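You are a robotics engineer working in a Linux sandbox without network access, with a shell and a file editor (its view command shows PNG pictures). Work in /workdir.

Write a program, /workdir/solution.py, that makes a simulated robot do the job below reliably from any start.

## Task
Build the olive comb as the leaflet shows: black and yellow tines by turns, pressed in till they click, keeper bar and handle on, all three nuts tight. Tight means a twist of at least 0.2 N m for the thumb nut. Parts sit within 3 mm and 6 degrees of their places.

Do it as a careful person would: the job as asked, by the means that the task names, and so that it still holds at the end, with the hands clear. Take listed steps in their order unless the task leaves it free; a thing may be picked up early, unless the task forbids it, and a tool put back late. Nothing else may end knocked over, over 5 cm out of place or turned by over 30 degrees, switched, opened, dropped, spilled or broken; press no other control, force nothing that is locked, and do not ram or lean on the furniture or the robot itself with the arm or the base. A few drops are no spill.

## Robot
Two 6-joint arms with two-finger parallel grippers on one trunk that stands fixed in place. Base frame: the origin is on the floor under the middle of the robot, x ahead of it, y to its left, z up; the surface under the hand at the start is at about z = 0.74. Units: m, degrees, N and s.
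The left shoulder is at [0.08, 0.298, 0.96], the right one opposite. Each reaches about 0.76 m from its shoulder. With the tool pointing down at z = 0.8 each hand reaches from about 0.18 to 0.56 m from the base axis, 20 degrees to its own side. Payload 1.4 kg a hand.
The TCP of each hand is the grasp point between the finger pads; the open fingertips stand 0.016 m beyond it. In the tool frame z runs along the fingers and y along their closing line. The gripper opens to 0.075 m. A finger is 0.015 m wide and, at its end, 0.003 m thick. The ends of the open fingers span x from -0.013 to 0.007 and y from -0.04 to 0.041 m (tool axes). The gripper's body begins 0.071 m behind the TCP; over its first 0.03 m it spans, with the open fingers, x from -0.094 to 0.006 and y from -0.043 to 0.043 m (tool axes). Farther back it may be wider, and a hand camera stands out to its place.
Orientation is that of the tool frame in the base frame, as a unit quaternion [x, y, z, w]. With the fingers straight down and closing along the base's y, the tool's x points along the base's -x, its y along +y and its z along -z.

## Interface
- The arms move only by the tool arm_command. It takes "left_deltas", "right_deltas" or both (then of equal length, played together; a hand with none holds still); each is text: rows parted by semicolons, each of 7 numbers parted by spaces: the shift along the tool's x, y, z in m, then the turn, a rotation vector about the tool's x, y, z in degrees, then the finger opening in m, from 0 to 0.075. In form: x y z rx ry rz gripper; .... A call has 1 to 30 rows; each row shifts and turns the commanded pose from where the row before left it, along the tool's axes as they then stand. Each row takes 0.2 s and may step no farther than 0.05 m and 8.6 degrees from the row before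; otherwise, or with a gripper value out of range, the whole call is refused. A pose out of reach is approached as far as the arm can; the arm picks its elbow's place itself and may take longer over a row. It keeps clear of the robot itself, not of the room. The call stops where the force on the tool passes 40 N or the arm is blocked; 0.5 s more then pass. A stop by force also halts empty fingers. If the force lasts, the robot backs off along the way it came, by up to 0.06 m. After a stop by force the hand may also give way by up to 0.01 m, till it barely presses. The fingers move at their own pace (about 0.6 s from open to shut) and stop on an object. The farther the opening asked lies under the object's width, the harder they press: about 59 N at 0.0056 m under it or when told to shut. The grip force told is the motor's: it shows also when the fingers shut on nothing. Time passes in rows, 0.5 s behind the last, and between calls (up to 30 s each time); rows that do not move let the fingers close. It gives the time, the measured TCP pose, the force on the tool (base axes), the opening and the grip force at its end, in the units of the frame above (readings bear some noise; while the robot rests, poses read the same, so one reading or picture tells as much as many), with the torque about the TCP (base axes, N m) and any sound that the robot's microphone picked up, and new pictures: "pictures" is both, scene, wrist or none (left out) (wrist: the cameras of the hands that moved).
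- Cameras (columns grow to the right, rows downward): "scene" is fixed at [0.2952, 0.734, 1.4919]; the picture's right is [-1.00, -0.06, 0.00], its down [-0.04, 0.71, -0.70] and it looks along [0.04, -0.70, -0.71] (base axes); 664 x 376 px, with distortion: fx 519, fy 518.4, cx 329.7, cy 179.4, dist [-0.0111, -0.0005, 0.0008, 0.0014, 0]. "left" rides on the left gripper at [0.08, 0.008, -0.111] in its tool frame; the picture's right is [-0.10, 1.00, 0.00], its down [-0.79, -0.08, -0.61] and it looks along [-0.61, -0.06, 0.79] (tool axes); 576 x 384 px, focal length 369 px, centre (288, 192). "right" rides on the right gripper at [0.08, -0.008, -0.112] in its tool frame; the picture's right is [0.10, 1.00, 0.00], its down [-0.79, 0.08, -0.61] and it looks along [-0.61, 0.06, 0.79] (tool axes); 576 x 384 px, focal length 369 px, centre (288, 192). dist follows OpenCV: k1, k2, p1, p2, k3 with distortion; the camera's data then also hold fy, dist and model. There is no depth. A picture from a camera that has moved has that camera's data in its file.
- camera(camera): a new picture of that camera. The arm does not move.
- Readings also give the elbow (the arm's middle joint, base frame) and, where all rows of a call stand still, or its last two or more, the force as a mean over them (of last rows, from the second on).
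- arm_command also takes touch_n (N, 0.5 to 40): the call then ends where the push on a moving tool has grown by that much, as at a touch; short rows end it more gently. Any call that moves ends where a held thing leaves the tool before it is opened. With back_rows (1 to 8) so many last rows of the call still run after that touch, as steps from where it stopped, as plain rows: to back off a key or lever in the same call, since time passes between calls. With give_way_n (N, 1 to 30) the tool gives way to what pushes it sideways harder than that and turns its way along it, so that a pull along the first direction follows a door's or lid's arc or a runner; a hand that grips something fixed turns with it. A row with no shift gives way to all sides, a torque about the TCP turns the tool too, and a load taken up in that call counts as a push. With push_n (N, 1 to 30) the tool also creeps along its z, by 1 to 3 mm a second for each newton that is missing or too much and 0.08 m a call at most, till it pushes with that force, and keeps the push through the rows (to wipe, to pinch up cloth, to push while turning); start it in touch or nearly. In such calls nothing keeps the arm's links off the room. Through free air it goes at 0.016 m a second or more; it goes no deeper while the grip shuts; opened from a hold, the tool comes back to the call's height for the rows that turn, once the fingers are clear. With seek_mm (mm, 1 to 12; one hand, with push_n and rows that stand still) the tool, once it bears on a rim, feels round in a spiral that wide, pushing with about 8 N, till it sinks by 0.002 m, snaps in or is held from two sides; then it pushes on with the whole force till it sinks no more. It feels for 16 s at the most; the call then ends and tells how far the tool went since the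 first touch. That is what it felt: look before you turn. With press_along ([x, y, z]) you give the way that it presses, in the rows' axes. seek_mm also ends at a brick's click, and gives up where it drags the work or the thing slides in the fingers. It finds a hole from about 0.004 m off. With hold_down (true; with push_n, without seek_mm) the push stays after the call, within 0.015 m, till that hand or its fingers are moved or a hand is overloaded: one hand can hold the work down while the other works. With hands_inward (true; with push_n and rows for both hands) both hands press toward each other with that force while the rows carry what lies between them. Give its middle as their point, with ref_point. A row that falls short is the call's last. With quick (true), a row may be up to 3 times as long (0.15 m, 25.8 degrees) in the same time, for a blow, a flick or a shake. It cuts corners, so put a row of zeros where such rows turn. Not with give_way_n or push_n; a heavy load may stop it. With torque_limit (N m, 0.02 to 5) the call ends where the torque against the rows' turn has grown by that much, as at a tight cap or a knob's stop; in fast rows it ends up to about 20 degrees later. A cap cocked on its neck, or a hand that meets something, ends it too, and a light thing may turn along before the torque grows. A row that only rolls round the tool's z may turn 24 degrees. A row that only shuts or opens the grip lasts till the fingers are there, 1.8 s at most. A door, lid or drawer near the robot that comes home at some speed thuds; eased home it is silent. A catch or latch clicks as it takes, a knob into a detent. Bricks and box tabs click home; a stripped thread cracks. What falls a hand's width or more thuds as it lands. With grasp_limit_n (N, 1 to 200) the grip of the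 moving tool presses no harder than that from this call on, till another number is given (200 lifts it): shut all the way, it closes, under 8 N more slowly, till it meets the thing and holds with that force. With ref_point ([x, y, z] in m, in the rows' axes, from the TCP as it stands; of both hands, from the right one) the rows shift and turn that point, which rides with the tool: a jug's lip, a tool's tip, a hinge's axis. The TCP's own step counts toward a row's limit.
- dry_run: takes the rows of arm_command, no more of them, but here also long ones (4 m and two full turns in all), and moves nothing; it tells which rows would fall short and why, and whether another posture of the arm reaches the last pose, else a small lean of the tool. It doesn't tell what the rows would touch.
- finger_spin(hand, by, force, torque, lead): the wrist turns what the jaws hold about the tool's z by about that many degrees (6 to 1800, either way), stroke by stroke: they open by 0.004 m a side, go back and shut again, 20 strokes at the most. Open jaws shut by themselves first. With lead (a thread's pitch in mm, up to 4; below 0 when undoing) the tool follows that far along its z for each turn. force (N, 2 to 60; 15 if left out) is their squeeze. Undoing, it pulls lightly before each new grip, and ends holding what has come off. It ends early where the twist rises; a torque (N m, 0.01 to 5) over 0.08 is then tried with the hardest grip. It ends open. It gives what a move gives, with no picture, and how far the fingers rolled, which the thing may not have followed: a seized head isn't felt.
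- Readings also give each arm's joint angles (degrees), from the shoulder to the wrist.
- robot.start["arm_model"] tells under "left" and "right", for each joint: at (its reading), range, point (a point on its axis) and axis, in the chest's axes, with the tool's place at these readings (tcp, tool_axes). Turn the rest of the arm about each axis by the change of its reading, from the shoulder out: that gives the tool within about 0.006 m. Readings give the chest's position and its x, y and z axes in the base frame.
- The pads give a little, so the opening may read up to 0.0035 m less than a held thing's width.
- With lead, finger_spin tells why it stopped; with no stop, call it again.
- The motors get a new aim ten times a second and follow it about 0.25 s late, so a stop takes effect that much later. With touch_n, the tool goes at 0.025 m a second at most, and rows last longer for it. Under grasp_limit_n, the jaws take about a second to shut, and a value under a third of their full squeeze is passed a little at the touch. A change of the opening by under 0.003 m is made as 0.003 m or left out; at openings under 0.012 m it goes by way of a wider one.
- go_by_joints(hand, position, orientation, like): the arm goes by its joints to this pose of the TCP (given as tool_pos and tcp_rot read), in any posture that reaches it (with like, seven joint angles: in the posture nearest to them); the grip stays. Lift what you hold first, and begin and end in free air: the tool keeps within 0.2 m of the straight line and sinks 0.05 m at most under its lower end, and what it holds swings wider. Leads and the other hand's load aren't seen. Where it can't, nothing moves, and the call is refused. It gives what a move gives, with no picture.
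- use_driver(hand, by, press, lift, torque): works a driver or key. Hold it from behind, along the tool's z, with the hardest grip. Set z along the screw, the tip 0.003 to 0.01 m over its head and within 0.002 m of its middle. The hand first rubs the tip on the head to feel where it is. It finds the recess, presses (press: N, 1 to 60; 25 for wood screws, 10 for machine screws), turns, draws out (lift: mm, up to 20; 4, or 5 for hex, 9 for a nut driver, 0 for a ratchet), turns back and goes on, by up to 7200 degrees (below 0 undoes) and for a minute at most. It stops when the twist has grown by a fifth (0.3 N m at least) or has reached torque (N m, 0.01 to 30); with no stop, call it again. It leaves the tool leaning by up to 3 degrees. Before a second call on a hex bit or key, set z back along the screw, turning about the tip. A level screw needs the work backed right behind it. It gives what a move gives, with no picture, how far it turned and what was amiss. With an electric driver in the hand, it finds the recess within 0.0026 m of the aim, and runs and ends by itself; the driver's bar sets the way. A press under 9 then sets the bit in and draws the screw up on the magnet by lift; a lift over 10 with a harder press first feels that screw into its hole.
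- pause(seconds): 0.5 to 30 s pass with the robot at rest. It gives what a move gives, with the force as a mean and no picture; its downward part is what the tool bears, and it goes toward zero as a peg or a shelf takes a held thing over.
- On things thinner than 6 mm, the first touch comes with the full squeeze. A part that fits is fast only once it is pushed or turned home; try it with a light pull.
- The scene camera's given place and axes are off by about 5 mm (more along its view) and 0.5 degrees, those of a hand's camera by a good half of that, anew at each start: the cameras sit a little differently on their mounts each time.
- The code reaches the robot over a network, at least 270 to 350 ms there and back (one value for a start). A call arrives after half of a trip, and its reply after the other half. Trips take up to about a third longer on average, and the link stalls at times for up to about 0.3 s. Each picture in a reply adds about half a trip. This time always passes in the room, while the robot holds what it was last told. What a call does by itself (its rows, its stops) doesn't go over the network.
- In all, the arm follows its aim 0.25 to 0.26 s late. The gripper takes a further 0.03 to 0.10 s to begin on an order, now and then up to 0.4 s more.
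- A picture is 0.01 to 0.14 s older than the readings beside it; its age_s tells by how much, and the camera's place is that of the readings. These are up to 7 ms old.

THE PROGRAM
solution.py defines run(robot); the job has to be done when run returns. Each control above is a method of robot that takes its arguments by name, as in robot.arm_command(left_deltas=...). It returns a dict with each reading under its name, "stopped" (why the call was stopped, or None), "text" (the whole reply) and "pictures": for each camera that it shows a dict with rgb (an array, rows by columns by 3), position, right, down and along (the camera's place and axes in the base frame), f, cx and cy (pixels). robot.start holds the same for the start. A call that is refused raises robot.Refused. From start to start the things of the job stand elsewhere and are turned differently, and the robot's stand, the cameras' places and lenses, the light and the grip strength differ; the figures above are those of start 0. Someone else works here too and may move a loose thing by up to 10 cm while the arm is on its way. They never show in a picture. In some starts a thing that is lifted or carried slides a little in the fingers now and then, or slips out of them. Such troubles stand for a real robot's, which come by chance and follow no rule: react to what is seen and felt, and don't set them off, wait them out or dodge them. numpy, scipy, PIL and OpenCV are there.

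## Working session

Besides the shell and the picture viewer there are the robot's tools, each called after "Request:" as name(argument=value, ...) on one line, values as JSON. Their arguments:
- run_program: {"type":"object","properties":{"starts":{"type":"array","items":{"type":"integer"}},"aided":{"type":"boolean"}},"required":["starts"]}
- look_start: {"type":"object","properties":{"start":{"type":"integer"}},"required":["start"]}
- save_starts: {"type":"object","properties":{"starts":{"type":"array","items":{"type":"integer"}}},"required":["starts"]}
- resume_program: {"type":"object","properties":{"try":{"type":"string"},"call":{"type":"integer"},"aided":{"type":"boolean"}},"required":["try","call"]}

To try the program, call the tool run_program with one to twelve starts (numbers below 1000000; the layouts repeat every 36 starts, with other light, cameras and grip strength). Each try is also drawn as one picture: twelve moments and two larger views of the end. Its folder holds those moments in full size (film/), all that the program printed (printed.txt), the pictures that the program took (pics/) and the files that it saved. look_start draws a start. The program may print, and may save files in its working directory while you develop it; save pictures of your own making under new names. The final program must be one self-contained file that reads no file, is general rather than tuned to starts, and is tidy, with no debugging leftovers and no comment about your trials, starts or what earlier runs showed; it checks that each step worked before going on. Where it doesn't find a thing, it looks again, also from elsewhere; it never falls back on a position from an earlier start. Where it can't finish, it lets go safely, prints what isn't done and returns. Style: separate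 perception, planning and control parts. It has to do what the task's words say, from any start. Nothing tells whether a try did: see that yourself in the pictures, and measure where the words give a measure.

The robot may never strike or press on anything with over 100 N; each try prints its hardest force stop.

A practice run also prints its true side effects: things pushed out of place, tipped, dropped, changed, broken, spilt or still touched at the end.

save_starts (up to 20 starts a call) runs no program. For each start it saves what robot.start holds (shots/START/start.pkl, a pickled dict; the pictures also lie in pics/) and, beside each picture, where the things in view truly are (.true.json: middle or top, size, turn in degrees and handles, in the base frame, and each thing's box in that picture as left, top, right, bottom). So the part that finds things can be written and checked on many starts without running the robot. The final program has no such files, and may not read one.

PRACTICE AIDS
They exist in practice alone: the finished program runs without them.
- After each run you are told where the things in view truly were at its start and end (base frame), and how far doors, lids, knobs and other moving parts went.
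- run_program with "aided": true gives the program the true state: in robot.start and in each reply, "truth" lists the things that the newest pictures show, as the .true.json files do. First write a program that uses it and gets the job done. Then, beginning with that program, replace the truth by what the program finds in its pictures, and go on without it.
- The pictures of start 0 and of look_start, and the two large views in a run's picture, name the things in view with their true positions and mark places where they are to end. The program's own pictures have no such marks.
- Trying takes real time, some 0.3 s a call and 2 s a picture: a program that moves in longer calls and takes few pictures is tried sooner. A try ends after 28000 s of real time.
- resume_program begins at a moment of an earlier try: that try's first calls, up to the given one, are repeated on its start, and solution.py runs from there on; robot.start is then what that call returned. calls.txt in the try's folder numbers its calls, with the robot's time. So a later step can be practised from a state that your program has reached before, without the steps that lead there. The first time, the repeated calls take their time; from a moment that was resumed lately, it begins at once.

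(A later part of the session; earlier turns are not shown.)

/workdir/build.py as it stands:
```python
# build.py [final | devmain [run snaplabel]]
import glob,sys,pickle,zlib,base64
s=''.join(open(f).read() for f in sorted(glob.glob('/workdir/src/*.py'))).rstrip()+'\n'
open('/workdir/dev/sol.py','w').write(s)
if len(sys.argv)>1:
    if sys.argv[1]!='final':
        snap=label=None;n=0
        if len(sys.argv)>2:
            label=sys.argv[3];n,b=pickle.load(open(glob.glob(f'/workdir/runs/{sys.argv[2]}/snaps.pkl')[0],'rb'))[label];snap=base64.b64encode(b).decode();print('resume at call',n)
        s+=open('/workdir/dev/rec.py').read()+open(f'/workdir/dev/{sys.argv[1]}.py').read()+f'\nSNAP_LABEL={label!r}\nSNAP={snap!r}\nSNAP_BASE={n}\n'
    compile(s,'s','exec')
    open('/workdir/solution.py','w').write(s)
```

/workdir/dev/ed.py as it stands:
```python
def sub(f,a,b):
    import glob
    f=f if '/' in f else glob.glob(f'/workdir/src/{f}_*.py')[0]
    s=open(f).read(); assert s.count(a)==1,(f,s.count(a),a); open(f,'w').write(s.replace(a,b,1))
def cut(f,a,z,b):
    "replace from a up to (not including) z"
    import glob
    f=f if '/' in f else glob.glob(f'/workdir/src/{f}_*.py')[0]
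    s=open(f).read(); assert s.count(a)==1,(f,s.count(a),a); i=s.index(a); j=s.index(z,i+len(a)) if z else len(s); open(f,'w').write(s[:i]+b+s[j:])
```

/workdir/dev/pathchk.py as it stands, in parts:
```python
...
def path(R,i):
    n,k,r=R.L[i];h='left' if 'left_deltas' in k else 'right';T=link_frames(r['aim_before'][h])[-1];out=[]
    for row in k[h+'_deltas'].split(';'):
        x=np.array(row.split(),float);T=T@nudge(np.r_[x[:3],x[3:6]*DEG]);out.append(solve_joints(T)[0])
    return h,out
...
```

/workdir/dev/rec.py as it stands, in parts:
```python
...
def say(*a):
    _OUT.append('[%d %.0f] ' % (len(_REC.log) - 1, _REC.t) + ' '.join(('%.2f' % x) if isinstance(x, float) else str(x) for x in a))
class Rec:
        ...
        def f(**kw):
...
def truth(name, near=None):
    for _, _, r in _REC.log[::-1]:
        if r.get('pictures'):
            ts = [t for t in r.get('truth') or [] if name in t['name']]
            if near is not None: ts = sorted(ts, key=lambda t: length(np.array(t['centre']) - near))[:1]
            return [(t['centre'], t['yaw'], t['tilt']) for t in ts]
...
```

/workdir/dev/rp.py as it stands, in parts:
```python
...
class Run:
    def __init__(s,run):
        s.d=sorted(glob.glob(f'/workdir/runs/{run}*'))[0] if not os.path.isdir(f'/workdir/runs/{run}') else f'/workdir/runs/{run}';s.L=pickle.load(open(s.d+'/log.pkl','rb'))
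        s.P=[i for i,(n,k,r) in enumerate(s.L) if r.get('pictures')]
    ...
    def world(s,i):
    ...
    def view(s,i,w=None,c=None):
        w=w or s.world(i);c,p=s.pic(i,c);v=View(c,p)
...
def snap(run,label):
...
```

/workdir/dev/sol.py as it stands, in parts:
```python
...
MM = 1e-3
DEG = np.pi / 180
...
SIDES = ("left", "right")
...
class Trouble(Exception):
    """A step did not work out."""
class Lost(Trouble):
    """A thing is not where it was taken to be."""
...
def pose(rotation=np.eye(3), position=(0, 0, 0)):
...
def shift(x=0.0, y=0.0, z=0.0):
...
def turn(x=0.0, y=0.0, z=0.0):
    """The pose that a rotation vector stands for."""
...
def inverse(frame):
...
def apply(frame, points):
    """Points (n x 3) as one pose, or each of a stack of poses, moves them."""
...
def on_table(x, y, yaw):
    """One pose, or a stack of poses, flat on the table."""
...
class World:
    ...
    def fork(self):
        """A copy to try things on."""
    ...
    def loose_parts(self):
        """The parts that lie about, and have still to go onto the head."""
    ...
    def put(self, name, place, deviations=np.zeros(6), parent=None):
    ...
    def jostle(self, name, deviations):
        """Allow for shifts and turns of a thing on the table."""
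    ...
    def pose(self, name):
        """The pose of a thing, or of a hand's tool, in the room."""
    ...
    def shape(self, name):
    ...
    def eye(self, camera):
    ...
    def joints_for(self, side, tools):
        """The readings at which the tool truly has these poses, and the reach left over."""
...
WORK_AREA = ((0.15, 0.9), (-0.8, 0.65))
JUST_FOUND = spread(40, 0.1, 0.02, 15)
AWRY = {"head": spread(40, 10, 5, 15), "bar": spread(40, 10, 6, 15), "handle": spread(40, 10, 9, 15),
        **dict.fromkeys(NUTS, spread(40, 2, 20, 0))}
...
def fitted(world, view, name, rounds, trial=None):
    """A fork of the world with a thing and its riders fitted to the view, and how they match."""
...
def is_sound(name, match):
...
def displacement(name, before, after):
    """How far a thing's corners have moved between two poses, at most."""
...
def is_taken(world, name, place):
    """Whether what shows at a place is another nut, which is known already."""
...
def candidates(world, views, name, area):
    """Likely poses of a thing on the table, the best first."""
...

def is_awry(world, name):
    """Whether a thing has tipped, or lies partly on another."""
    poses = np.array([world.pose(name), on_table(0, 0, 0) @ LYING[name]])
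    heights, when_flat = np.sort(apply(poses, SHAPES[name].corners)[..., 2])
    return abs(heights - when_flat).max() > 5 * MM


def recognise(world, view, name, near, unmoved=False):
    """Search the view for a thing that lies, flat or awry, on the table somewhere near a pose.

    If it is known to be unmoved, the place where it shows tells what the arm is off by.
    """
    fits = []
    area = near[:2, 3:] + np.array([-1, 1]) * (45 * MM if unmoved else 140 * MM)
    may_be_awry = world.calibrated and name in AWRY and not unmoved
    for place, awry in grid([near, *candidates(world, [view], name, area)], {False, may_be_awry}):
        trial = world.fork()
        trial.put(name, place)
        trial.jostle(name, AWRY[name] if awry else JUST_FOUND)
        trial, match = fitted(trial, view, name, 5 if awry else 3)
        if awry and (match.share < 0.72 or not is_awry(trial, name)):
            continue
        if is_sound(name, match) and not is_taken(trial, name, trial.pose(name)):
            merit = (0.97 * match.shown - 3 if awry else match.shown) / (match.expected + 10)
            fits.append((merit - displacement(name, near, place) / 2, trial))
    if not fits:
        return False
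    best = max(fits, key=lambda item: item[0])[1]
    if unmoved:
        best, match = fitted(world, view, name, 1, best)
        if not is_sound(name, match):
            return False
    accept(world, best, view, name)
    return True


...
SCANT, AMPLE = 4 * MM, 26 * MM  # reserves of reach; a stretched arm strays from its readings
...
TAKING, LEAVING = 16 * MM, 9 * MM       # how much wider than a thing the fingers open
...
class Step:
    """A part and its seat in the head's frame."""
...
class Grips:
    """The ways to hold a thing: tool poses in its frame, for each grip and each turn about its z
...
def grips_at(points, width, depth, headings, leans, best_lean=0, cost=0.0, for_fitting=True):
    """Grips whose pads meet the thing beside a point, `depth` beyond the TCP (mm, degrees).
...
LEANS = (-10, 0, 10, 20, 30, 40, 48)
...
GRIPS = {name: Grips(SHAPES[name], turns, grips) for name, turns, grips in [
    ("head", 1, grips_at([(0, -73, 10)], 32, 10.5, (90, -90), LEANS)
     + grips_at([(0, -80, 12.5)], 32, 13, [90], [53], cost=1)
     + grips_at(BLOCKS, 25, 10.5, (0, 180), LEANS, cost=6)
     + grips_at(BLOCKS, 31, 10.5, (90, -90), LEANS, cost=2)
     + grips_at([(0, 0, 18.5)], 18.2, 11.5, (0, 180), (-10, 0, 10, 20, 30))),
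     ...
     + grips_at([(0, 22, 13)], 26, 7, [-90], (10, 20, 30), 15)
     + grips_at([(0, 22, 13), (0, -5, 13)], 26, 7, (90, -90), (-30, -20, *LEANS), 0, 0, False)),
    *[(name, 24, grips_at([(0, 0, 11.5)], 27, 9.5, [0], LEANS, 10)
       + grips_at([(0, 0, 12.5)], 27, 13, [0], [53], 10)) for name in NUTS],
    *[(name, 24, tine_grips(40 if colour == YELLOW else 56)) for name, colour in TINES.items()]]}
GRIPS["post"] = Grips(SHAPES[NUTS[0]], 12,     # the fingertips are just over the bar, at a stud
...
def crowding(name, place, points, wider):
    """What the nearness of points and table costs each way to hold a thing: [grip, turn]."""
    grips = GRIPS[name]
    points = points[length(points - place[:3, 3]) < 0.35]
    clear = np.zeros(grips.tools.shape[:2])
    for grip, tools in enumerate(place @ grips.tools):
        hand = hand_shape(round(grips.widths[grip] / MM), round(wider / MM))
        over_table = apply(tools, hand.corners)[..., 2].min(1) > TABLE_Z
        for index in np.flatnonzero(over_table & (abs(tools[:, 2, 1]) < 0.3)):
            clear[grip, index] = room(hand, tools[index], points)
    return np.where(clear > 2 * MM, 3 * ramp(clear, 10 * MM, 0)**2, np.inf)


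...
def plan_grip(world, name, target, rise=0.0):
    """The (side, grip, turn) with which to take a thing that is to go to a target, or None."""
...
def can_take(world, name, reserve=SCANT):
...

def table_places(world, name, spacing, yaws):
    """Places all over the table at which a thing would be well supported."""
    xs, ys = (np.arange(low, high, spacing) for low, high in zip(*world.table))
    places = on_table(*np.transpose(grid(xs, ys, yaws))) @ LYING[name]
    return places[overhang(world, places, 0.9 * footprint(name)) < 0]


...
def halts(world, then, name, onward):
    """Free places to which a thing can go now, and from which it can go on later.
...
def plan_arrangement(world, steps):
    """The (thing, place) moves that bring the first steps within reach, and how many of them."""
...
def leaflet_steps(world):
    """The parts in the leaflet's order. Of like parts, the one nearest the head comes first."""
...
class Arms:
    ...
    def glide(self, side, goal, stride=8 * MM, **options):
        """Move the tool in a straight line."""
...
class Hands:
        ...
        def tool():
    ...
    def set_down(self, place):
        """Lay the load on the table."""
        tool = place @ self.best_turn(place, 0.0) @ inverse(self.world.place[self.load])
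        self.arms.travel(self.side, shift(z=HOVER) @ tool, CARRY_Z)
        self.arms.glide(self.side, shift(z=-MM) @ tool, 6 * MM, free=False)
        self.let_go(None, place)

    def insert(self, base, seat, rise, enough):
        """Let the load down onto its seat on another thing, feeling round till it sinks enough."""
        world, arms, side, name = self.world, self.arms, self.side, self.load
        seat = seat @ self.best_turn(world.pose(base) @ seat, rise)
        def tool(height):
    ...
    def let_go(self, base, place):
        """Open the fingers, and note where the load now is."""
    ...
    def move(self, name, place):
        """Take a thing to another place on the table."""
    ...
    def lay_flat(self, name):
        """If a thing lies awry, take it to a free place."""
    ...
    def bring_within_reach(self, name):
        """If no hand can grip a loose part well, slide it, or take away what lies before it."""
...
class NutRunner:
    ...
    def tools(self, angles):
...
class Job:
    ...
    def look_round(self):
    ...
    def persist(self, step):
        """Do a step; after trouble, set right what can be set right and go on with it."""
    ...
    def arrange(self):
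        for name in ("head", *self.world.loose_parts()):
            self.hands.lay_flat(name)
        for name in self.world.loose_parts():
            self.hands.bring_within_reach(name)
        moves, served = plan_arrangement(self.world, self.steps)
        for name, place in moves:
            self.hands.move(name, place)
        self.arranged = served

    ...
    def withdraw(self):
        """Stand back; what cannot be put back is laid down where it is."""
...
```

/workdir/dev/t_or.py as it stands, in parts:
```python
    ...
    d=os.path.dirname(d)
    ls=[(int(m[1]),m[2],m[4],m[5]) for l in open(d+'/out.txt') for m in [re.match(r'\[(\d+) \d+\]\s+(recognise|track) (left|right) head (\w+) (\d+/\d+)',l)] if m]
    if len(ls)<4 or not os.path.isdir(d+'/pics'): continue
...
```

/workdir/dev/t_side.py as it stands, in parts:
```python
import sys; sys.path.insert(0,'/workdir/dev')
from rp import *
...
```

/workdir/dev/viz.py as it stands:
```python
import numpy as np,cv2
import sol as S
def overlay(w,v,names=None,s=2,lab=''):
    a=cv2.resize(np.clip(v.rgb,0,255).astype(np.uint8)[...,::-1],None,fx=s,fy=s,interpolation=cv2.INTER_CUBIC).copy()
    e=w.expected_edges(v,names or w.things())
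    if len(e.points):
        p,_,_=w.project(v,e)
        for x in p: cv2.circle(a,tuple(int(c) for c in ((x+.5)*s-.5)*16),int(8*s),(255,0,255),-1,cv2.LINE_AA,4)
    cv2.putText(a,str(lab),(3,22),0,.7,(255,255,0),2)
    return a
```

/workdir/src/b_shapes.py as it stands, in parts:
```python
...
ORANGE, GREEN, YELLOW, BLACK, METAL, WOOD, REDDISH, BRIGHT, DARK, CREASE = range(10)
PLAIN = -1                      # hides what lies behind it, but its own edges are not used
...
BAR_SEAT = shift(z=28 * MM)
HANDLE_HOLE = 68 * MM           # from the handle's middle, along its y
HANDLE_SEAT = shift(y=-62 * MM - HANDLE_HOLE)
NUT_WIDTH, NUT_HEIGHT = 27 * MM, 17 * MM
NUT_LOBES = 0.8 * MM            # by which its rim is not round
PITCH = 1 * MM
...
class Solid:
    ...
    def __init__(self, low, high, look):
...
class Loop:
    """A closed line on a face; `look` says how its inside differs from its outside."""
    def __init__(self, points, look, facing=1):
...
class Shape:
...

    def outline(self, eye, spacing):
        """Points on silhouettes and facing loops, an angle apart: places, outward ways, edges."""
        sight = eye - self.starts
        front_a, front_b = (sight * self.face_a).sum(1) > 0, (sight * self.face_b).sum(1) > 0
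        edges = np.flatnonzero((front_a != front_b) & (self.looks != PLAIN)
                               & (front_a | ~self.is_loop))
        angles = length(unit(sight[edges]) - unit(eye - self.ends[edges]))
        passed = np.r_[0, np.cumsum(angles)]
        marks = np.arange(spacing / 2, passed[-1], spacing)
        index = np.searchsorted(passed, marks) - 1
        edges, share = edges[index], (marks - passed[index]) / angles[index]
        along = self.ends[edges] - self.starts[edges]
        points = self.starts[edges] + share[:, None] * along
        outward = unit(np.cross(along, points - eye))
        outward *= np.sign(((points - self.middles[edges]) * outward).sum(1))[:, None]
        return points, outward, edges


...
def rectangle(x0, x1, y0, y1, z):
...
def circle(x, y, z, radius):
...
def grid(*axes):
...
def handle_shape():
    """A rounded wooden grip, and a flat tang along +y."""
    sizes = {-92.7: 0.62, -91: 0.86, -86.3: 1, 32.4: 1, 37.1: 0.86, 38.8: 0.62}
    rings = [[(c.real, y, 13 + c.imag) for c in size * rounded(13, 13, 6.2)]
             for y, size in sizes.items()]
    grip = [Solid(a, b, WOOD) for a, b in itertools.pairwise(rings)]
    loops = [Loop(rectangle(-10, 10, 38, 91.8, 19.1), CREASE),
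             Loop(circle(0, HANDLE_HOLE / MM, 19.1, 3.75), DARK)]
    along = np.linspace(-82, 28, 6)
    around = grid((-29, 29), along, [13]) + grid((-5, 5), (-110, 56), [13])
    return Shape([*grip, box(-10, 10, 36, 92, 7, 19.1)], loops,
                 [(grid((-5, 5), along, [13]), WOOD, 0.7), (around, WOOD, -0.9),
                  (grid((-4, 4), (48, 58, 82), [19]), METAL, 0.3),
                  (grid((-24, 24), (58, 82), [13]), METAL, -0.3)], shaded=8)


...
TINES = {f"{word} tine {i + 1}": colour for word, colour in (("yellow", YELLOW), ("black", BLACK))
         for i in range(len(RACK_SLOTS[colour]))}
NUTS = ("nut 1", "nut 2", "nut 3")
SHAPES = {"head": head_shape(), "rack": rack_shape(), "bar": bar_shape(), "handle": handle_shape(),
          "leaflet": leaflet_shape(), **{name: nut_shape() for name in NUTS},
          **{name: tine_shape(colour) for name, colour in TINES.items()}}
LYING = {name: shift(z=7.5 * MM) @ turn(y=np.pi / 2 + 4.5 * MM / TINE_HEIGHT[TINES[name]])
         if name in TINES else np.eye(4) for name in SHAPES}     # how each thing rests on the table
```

View /workdir/v/a.png

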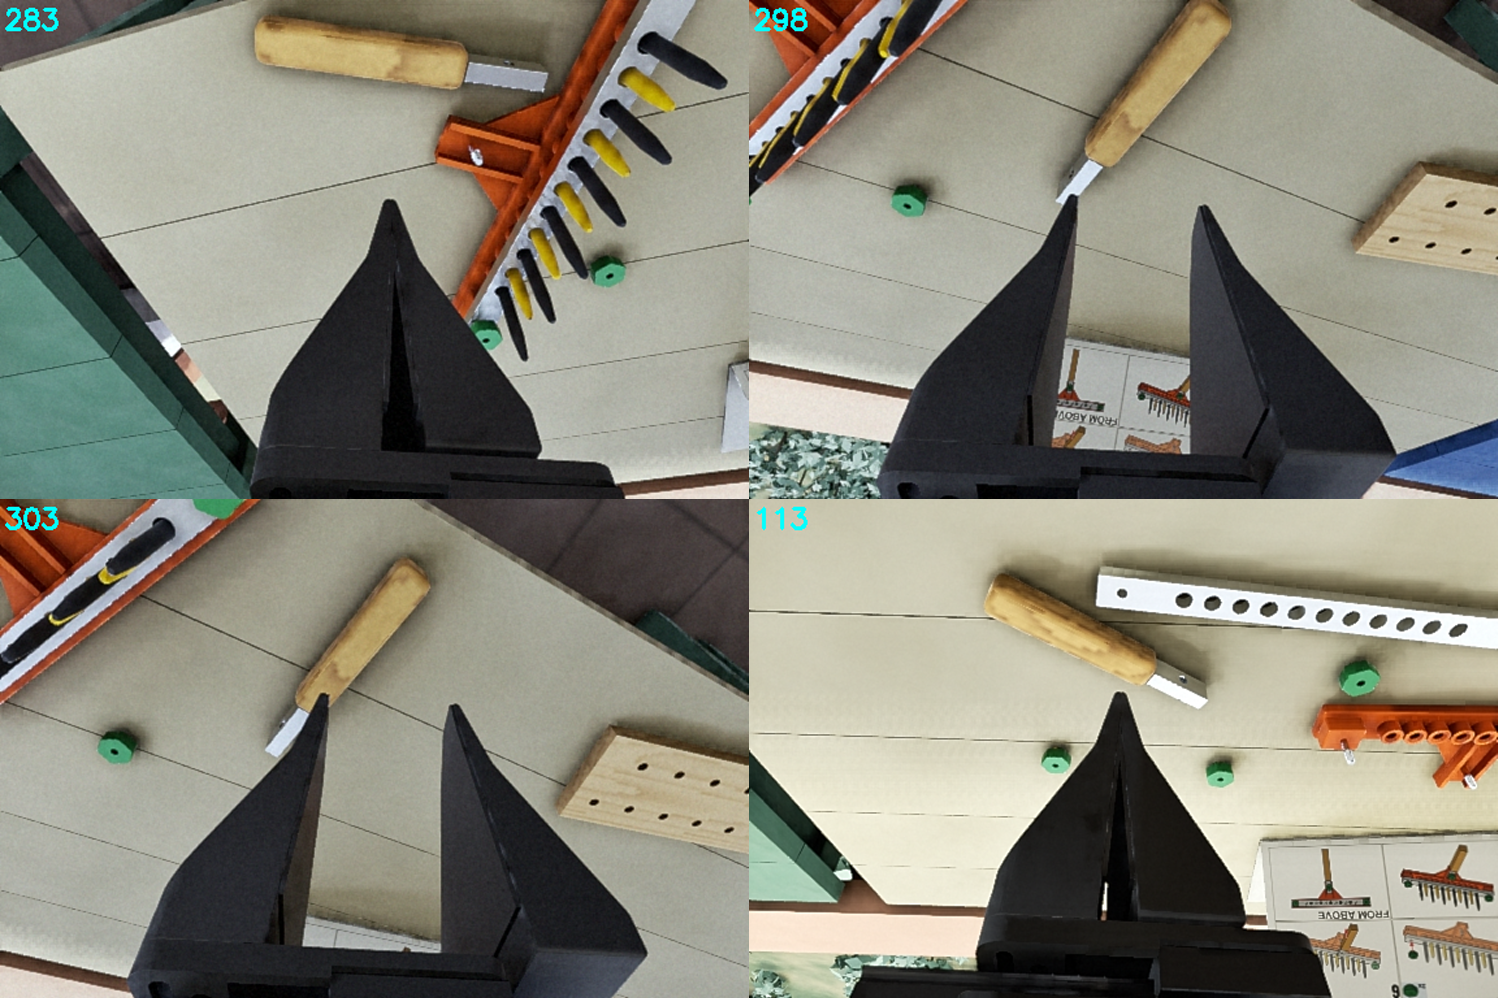

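```bash
cd /workdir && cp -r src src_v10 && sed -n 36,96p src/b_shapes.py && cat dev/ed.py && grep -n "\.outline(" src/*.py dev/viz.py && grep -n "LYING" src/*.py
```

```text
class Solid:
    """A convex body between two polygons that have as many corners."""

    def __init__(self, low, high, look):
        low, high = np.array(low, float) * MM, np.array(high, float) * MM
        n = len(low)
        this = np.arange(n)
        after = (this + 1) % n
        self.look = look
        self.corners = np.vstack([low, high])
        self.middle = self.corners.mean(0)
        normals = np.vstack([np.cross(high[after] - low, high - low[after]),
                             np.cross(low, low[after]).sum(0), np.cross(high, high[after]).sum(0)])
        faces = np.vstack([(low + low[after] + high + high[after]) / 4, low.mean(0), high.mean(0)])
        self.normals = unit(normals) * np.sign(((faces - self.middle) * normals).sum(1))[:, None]
        self.offsets = (self.normals * faces).sum(1)
        self.starts = np.vstack([low, low, high])
        self.ends = np.vstack([high, low[after], high[after]])
        self.face_a = self.normals[np.tile(this, 3)]
        self.face_b = self.normals[np.r_[(this - 1) % n, [n] * n, [n + 1] * n]]


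class Loop:
    """A closed line on a face; `look` says how its inside differs from its outside."""

    def __init__(self, points, look, facing=1):
        self.look = look
        self.starts = np.array(points, float) * MM
        self.ends = np.roll(self.starts, -1, 0)
        self.middle = self.starts.mean(0)
        self.face_a = np.tile([0.0, 0.0, facing], (len(self.starts), 1))
        self.face_b = -self.face_a


class Shape:
    """Solids and loops, and probes: points that should (+) or should not (-) show a colour.

    Edges under the height `shaded` are lost in the thing's own shadow.
    """

    def __init__(self, solids, loops=(), probes=(), shaded=-np.inf):
        parts = [*solids, *loops]
        counts = [len(part.starts) for part in parts]
        self.solids = solids
        self.probes = [(np.array(points, float) * MM, look, w) for points, look, w in probes]
        self.starts = np.vstack([part.starts for part in parts])
        self.ends = np.vstack([part.ends for part in parts])
        self.face_a = np.vstack([part.face_a for part in parts])
        self.face_b = np.vstack([part.face_b for part in parts])
        self.middles = np.repeat([part.middle for part in parts], counts, 0)
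        self.looks = np.repeat([part.look for part in parts], counts)
        self.looks[np.maximum(self.starts, self.ends)[:, 2] < shaded * MM] = PLAIN
        self.is_loop = np.repeat([isinstance(part, Loop) for part in parts], counts)
        self.corners = np.vstack([solid.corners for solid in solids])
        self.normals = np.vstack([solid.normals for solid in solids])
        self.offsets = np.concatenate([solid.offsets for solid in solids])
        self.first_faces = np.cumsum([0] + [len(solid.offsets) for solid in solids[:-1]])
        self.solid_looks = np.array([solid.look for solid in solids])
        self.centre = (self.corners.min(0) + self.corners.max(0)) / 2
        self.radius = length(self.corners - self.centre).max()
def sub(f,a,b):
    import glob
    f=f if '/' in f else glob.glob(f'/workdir/src/{f}_*.py')[0]
    s=open(f).read(); assert s.count(a)==1,(f,s.count(a),a); open(f,'w').write(s.replace(a,b,1))
def cut(f,a,z,b):
    "replace from a up to (not including) z"
    import glob
    f=f if '/' in f else glob.glob(f'/workdir/src/{f}_*.py')[0]
    s=open(f).read(); assert s.count(a)==1,(f,s.count(a),a); i=s.index(a); j=s.index(z,i+len(a)) if z else len(s); open(f,'w').write(s[:i]+b+s[j:])
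src/c_perception.py:393:            points, outward, edges = shape.outline((inverse(frame) @ eye)[:3, 3], spacing)
src/b_shapes.py:299:LYING = {name: shift(z=7.5 * MM) @ turn(y=np.pi / 2 + 4.5 * MM / TINE_HEIGHT[TINES[name]])
src/c_perception.py:511:    (points, look, _), lying = probes[0], LYING[name]
src/c_perception.py:634:    poses = np.array([world.pose(name), on_table(0, 0, 0) @ LYING[name]])
src/e_grips.py:237:    places = on_table(*np.transpose(grid(xs, ys, yaws))) @ LYING[name]
src/e_grips.py:321:    alone = crowding(name, on_table(0, 0, 0) @ LYING[name], np.zeros((1, 3)), TAKING)
src/f_control.py:135:            self.world.put(name, on_table(*last[:2, 3], yaw_of(last)) @ LYING[name])
```

```bash
cd /workdir && export OMP_NUM_THREADS=1 && grep -n "facing\|Loop(" src/*.py | grep -v "^src/b_shapes.py:6[0-9]" ; cat > /tmp/e1.py <<'EOF'
import sys; sys.path.insert(0,'/workdir/dev')
from ed import *
sub('b','''    def __init__(self, points, look, facing=1):
        self.look = look
        self.starts = np.array(points, float) * MM
''','''    def __init__(self, points, look, frame=np.eye(4)):
        self.look = look
        self.starts = apply(frame, np.array(points, float) * MM)
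''')
sub('b','np.tile([0.0, 0.0, facing], (len(self.starts), 1))','np.tile(frame[:3, 2], (len(self.starts), 1))')
sub('b','"""A closed line on a face; `look`','"""A closed line on a top face; `look`')
sub('b','        self.solids = solids\n','        self.solids, self.shaded = solids, shaded * MM\n')
sub('b','        self.looks[np.maximum(self.starts, self.ends)[:, 2] < shaded * MM] = PLAIN\n','')
sub('b','''    def outline(self, eye, spacing):
        """Points on silhouettes and facing loops, an angle apart: places, outward ways, edges."""
''','''    def outline(self, eye, up, spacing):
        """Points on silhouettes and upper loops, an angle apart: places, outward ways, edges."""
''')
sub('b','''        edges = np.flatnonzero((front_a != front_b) & (self.looks != PLAIN)
                               & (front_a | ~self.is_loop))
''','''        heights = np.maximum(self.starts @ up, self.ends @ up) - (self.corners @ up).min()
        edges = np.flatnonzero((front_a != front_b) & (self.looks != PLAIN) & (heights > self.shaded)
                               & ((front_a & (self.face_a @ up > 0.5)) | ~self.is_loop))
''')
sub('c','''            points, outward, edges = shape.outline((inverse(frame) @ eye)[:3, 3], spacing)
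''','''            points, outward, edges = shape.outline((inverse(frame) @ eye)[:3, 3],
                                                   frame[2, :3].round(), spacing)
''')
sub('b','''             Loop(circle(0, HANDLE_HOLE / MM, 19.1, 3.75), DARK)]
''','''             Loop(circle(0, HANDLE_HOLE / MM, 19.1, 3.75), DARK),
             Loop(rectangle(-6, 6, 38, 91.8, 23.1), CREASE, inverse(ON_EDGE))]
''')
sub('b','''HANDLE_HOLE = 68 * MM           # from the handle's middle, along its y
''','''HANDLE_HOLE = 68 * MM           # from the handle's middle, along its y
ON_EDGE = shift(z=13 * MM) @ turn(y=90 * DEG) @ shift(z=-13 * MM)       # a handle that has rolled
TOPPLING = shift(z=19 * MM) @ turn(y=28 * DEG) @ shift(z=-13 * MM)      # let go so, it falls flat
''')
sub('c','''    may_be_awry = world.calibrated and name in AWRY and not unmoved
    for place, awry in grid([near, *candidates(world, [view], name, area)], {False, may_be_awry}):
''','''    may_be_awry = world.calibrated and name in AWRY and not unmoved
    flat = candidates(world, [view], name, area)
    rolled = [place @ ON_EDGE for place in flat if may_be_awry and name == "handle"]
    for place, awry in grid([near, *flat], {False, may_be_awry}) + grid(rolled, [False]):
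''')
sub('e','''     + grips_at([(0, 22, 13), (0, -5, 13)], 26, 7, (90, -90), (-30, -20, *LEANS), 0, 0, False)),
''','''     + grips_at([(0, 22, 13), (0, -5, 13)], 26, 7, (90, -90), (-30, -20, *LEANS), 0, 0, False)
     + [(inverse(ON_EDGE) @ tool, *rest) for tool, *rest
        in grips_at([(0, 62, 13)], 12, 12, (90, -90), (-20, 0, 18, 34), 0, 0, False)]),
''')
sub('e','''        for index in np.flatnonzero(over_table & (abs(tools[:, 2, 1]) < 0.3)):
''','''        needlessly_canted = (abs(tools[:, 2, 1]) > 0.3) & (name in (*NUTS, *TINES))
        for index in np.flatnonzero(over_table & ~needlessly_canted):
''')
sub('e','''def table_places(world, name, spacing, yaws):
''','''def laid_down(world, name):
    """How a thing is to be laid down. The table lets no hand turn a handle all the way back."""
    return TOPPLING if name == "handle" and world.pose(name)[2, 2] < 0.5 else LYING[name]


def table_places(world, name, spacing, yaws):
''')
sub('e','on_table(*np.transpose(grid(xs, ys, yaws))) @ LYING[name]','on_table(*np.transpose(grid(xs, ys, yaws))) @ laid_down(world, name)')
sub('e','on_table(0, 0, 0) @ LYING[name], np.zeros((1, 3)), TAKING)','on_table(0, 0, 0) @ laid_down(world, name), np.zeros((1, 3)), TAKING)')
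sub('g','''        self.let_go(None, place)

''','''        self.let_go(None, place)
        if abs(tool[2, 1]) > 0.7:       # a finger has to be drawn out from under it
            self.arms.glide(self.side, shift(*(-25 * MM * tool[:2, 2])) @ tool, free=False)

''')
EOF
python /tmp/e1.py && python build.py && python dev/t_side.py && python - <<'EOF'
import sys; sys.path.insert(0,'/workdir/dev')
from rp import *
import time
g=GRIPS['handle'];print(len(g.widths),(g.widths<0.02).sum())
print(crowding('handle',on_table(0,0,0)@TOPPLING,np.zeros((1,3)),TAKING)[g.widths<0.02].T, crowding('handle',on_table(0,0,0)@ON_EDGE,np.zeros((1,3)),TAKING).T, crowding('handle',on_table(0,0,0),np.zeros((1,3)),TAKING).T)
for run,i in [('052_start743',283),('052_start743',298),('051_start1103',113)]:
    R=Run(run);w,v=R.view(i);print(recognise(w,v,'handle',w.pose('handle')),w.pose('handle')[2,2],can_take(w,'handle'),can_take(w,'handle',AMPLE))
    t=time.process_time();p=next(halts(w,w,'handle',0.0),None);print(time.process_time()-t)
    if p is not None:
        c=plan_grip(w,'handle',p);print(p[:3,3],c,w.joints_for(SIDES[c[0]],p@g.tools[c[1],0])[0]/DEG)
EOF
```

```text
src/b_shapes.py:128:        """Points on silhouettes and facing loops, an angle apart: places, outward ways, edges."""
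src/b_shapes.py:193:        loops += [Loop(rectangle(s * 127.4, s * 158.5, -12.4, 12.4, 27.7), CREASE),
src/b_shapes.py:194:                  Loop(rectangle(s * 11, s * 16, -85.8, -19, 16), CREASE)]
src/b_shapes.py:199:        loops += [Loop(circle(x, 0, 24, 9.1), CREASE), Loop(circle(x, 0, 22.4, 4.1), DARK)]
src/b_shapes.py:211:                 [Loop(rectangle(-112.1, 112.1, -48.1, 48.1, 16), CREASE)],
src/b_shapes.py:225:    loops = [Loop(rectangle(-160, 160, -12, 12, 12), BRIGHT)]
src/b_shapes.py:226:    loops += [Loop(circle(x, 0, 12, radius), DARK) for x, radius in holes]
src/b_shapes.py:240:    loops = [Loop(rectangle(-10, 10, 38, 91.8, 19.1), CREASE),
src/b_shapes.py:241:             Loop(circle(0, HANDLE_HOLE / MM, 19.1, 3.75), DARK)]
src/b_shapes.py:252:                 [Loop(circle(0, 0, 17, 3.1), DARK)],
052_start743 283 right [([0.424, -0.429, 0.753], 72.0, 90)]
   0.00 [ 0.46 -0.45] -25 21/90 | 20/81
   0.94 [ 0.42 -0.42] -25 68/97 | 86/87
   0.64 [ 0.43 -0.4 ] -27 68/97 | 86/87
   0.63 [ 0.4  -0.46] 153 57/97 | 53/86
052_start743 298 right [([0.492, -0.162, 0.753], -10.0, 90)]
   0.00 [ 0.49 -0.15] -100 58/80 | 74/75
   0.94 [ 0.5  -0.15] -99 57/80 | 74/75
   0.74 [ 0.44 -0.14] 79 55/60 | 57/62
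   0.57 [ 0.47 -0.15] -100 58/80 | 74/75
052_start743 303 right [([0.492, -0.162, 0.753], -10.0, 90)]
   0.00 [ 0.44 -0.14] 80 48/86 | 47/77
   0.86 [ 0.49 -0.15] -101 47/63 | 56/58
   0.71 [ 0.47 -0.15] -99 47/62 | 56/57
   0.69 [ 0.43 -0.15] 80 48/86 | 47/77
051_start1103 113 right [([0.525, -0.346, 0.753], -124.0, 90)]
   0.00 [ 0.5  -0.34] -48 61/81 | 69/74
   0.82 [ 0.52 -0.35] -35 61/81 | 71/74
   0.57 [ 0.49 -0.39] 9 16/91 | 16/81
   0.57 [ 0.49 -0.4 ] 146 45/89 | 44/80
49 7
[[0. 0. 0. 0. 0. 0. 0.]] [[inf inf inf inf inf inf inf inf inf inf inf inf inf inf inf inf inf inf inf inf inf inf inf inf inf inf inf inf inf inf inf inf inf inf inf inf inf inf inf inf inf inf  0.  0.  0.  0.  0.  0.  0.]] [[ 0.  0.  0.  0.  0.  0.  0.  0.  0.  0.  0.  0.  0.  0.  0.  0.  0.  0.  0.  0.  0.  0.  0.  0.  0.  0.  0.  0.  0.  0.  0.  0.  0.  0.  0.  0.  0.  0.  0.  0.  0.  0. inf inf inf inf inf inf inf]]
True -3.9032565111777154e-08 True True
0.8634270019999999
[ 0.54 -0.13  0.75] (np.int64(1), np.int64(46), np.int64(0)) [  21.03   51.62   39.32 -154.15    0.09  -90.82]
True -3.5548803665928893e-07 True True
0.8917504860000012
[ 0.56 -0.13  0.75] (np.int64(1), np.int64(44), np.int64(0)) [  31.94   55.08   25.34 -144.82   -9.51   74.97]
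True -4.1704401710093376e-07 True True
0.767367844999999
[ 0.56 -0.4   0.75] (np.int64(1), np.int64(44), np.int64(0)) [  -0.53   52.27   34.76 -151.45    1.14   81.01]
```

```bash
cd /workdir && export OMP_NUM_THREADS=1 && ls runs | sed 's/_start.*//' | uniq -c | tail -12 | tr '\n' ' ' && cat > dev/t_side2.py <<'EOF'
import sys,re; sys.path.insert(0,'/workdir/dev')
from rp import *
part=int(sys.argv[1]);n=bad=0;margins=[]
runs=sorted(glob.glob('/workdir/runs/04[3-9]*')+glob.glob('/workdir/runs/05[01]*'))[part::2]
for d in runs:
    if not os.path.exists(d+'/log.pkl'): continue
    R=Run(os.path.basename(d))
    idx=sorted({int(l.split()[0][1:]) for l in open(d+'/out.txt') if re.search(r'(recognise|track) \w+ handle True',l)})
    k=0
    for i in idx:
        if i not in R.P or k>=4: continue
        try: w=R.world(i)
        except Exception: continue
        if w.parent.get('handle',1) is not None: continue
        T=[t for t in R.L[i][2].get('truth') or [] if 'handle' in t['name']]
        if T and T[0]['tilt']>3: continue
        w,v=R.view(i,w);w.calibrated=True;near=w.pose('handle')
        if near[2,3]<0.5:
            c=candidates(w,[v],'handle',WORK_AREA)
            if not c: continue
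            near=c[0]
        k+=1;n+=1
        w0=w.fork();ok=recognise(w,v,'handle',near);P=w.pose('handle')
        ms=[]
        for r in (np.eye(4),ON_EDGE):
            t=w0.fork();t.put('handle',near@r);t.jostle('handle',JUST_FOUND);t,m=fitted(t,v,'handle',3);ms.append(m)
        margins.append(ms[0].shown/(ms[0].expected+10)-ms[1].shown/(ms[1].expected+10))
        if not ok or P[2,2]<0.5 or displacement('handle',near,P)>0.03: bad+=1;print(os.path.basename(d),i,ok,P[2,2].round(2),round(displacement('handle',near,P),3),ms,flush=True)
print(n,bad,np.sort(margins)[:15].round(2),np.median(margins))
EOF
(timeout 500 python dev/t_side2.py 0 > /tmp/s0.txt 2>&1 & timeout 500 python dev/t_side2.py 1 > /tmp/s1.txt 2>&1; wait); cat /tmp/s0.txt /tmp/s1.txt
```

```text
      1 041      12 042       4 043       4 044       8 045      12 046       2 047       1 048       1 049       1 050       8 051       1 052 046_start724 61 True -0.0 0.024 [Match(expected=43, shown=42), Match(expected=45, shown=45)]
051_start1081 138 True 1.0 0.239 [Match(expected=185, shown=134), Match(expected=158, shown=97)]
72 2 [-0.03  0.    0.    0.    0.    0.01  0.05  0.08  0.08  0.09  0.09  0.11  0.13  0.13  0.13] 0.19752988239830344
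043_start395 69 True 1.0 0.084 [Match(expected=94, shown=9), Match(expected=84, shown=8)]
045_start395 483 True 1.0 0.062 [Match(expected=84, shown=75), Match(expected=78, shown=39)]
69 2 [-0.02 -0.01  0.    0.    0.    0.02  0.03  0.04  0.05  0.08  0.08  0.12  0.12  0.12  0.12] 0.17970379641218182
```

```bash
cd /workdir && export OMP_NUM_THREADS=1 && cat > /tmp/e2.py <<'EOF'
import sys; sys.path.insert(0,'/workdir/dev')
from ed import *
cut('c','    may_be_awry = world.calibrated','            fits.append((merit','''    flat = candidates(world, [view], name, area)
    guesses = grid([near, *flat], ["as usual"])
    if world.calibrated and name in AWRY and not unmoved:
        guesses += grid([near, *flat], ["awry"])
        guesses += [(place @ ON_EDGE, "rolled") for place in flat if name == "handle"]
    for place, lies in guesses:
        trial = world.fork()
        trial.put(name, place)
        trial.jostle(name, AWRY[name] if lies == "awry" else JUST_FOUND)
        trial, match = fitted(trial, view, name, 5 if lies == "awry" else 3)
        if lies == "awry" and (match.share < 0.72 or not is_awry(trial, name)):
            continue
        if is_sound(name, match) and not is_taken(trial, name, trial.pose(name)):
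            credit = match.shown if lies == "as usual" else 0.97 * match.shown - 3
            merit = credit / (match.expected + 10)
''')
EOF
python /tmp/e2.py && cat > dev/x12.py <<'EOF'
def state(job):
    w = job.world; P = w.pose('handle')
    return 'est %.0f' % (np.arccos(min(1, P[2, 2])) / DEG), 'true', [x[2] for x in truth('han', P[:3, 3])]
def persisting(job, f):
    def only(step):
        try: f()
        except Trouble as t:
            say('TROUBLE', t, [x.name for x in traceback.extract_tb(t.__traceback__) if x.name != 'g'][1:]); print('  trouble', t); raise
    job.do = only
    try: job.persist(None)
    finally: del job.do
def main(job, rec, label):
    global TRIES
    TRIES = 4
    w, a, h = job.world, job.arms, job.hands
    job.look_round(); rec.snap('surveyed'); job.steps = job.steps[11:]
    normal = GRIPS['handle']; g = globals()
    def upset():
        for name in w.loose_parts(): h.bring_within_reach(name)
        GRIPS['handle'] = Grips(SHAPES['handle'], 1, grips_at([(0, 62, 13)], 20, 13, (90, -90), (-20, 0, 18, 34, 46), 0, 0, False))
        LYING['handle'] = shift(z=22 * MM) @ turn(y=SIGN * 72 * DEG) @ shift(z=-13 * MM)
        try:
            place = next(halts(w, w, 'handle', 0.0), None); LYING['handle'] = np.eye(4)
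            if place is None:
                GRIPS['handle'] = normal; h.move('handle', next(halts(w, w, 'handle', 0.0))); raise Lost('handle')
            h.move('handle', place)
        finally: GRIPS['handle'] = normal
    def right():
        h.bring_within_reach('handle')
        place = next(halts(w, w, 'handle', np.where(normal.for_fitting, 0, np.inf)), None)
        if place is None: raise Trouble('no halt')
        h.move('handle', place)
    try:
        for SIGN in (1, -1):
            persisting(job, upset); r = ('upset', *state(job))
            if w.pose('handle')[2, 2] < 0.5:
                rec.snap('edge%d' % SIGN); persisting(job, right); r += ('righted', *state(job))
            say('RESULT', *r); print(len(rec.log), *r)
    except Trouble as t: print('FAILED', t)
    job.withdraw()
EOF
python build.py x12 && python - <<'EOF'
import sys; sys.path.insert(0,'/workdir/dev')
from rp import *
import time
g=GRIPS['handle']
for run,i in [('052_start743',283),('052_start743',298),('051_start1103',113)]:
    R=Run(run);w,v=R.view(i);print(recognise(w,v,'handle',w.pose('handle')),w.pose('handle')[2,2],can_take(w,'handle'),can_take(w,'handle',AMPLE))
    p=next(halts(w,w,'handle',np.where(g.for_fitting,0,np.inf)),None);print(p is not None and p[:3,3])
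    steps=[s for s in leaflet_steps(w)[11:] if w.parent[s.name]!='head']
    if run<'052': pass
    else: steps=[s for s in leaflet_steps(w)[-2:]];steps[1]=Step([n for n in NUTS if w.parent[n] is None][0],steps[1].seat,steps[1].rise,steps[1].enough)
    t=time.process_time();m,n=plan_arrangement(w,steps);print(n,[(a,b[:3,3],b[2,2]) for a,b in m],time.process_time()-t)
EOF
```

```text
True -3.9032565111777154e-08 True True
FalseTraceback (most recent call last):
  File "<stdin>", line 11, in <module>
  File "/workdir/dev/sol.py", line 1783, in plan_arrangement
    raise Trouble(f"the {steps[0].name} cannot be brought to its place")
sol.Trouble: the handle cannot be brought to its place
```

```bash
cd /workdir && export OMP_NUM_THREADS=1 && cat > /tmp/e3.py <<'EOF'
import sys; sys.path.insert(0,'/workdir/dev')
from ed import *
sub('c','''def is_awry(world, name):
    """Whether a thing has tipped, or lies partly on another."""
''','''def has_rolled(world, name):
    return name == "handle" and world.pose(name)[2, 2] < 0.5


def is_awry(world, name):
    """Whether a thing has tipped or rolled, or lies partly on another."""
''')
sub('c','return abs(heights - when_flat).max() > 5 * MM\n','return abs(heights - when_flat).max() > 5 * MM or has_rolled(world, name)\n')
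sub('e','if name == "handle" and world.pose(name)[2, 2] < 0.5 else LYING[name]','if has_rolled(world, name) else LYING[name]')
sub('g','''            self.hands.bring_within_reach(name)
''','''            self.hands.bring_within_reach(name)
            self.hands.lay_flat(name)
''')
sub('/workdir/dev/x12.py','''        place = next(halts(w, w, 'handle', np.where(normal.for_fitting, 0, np.inf)), None)
        if place is None: raise Trouble('no halt')
        h.move('handle', place)
''','''        h.lay_flat('handle')
''')
EOF
python /tmp/e3.py && python build.py x12
```

```text
(no output)
```

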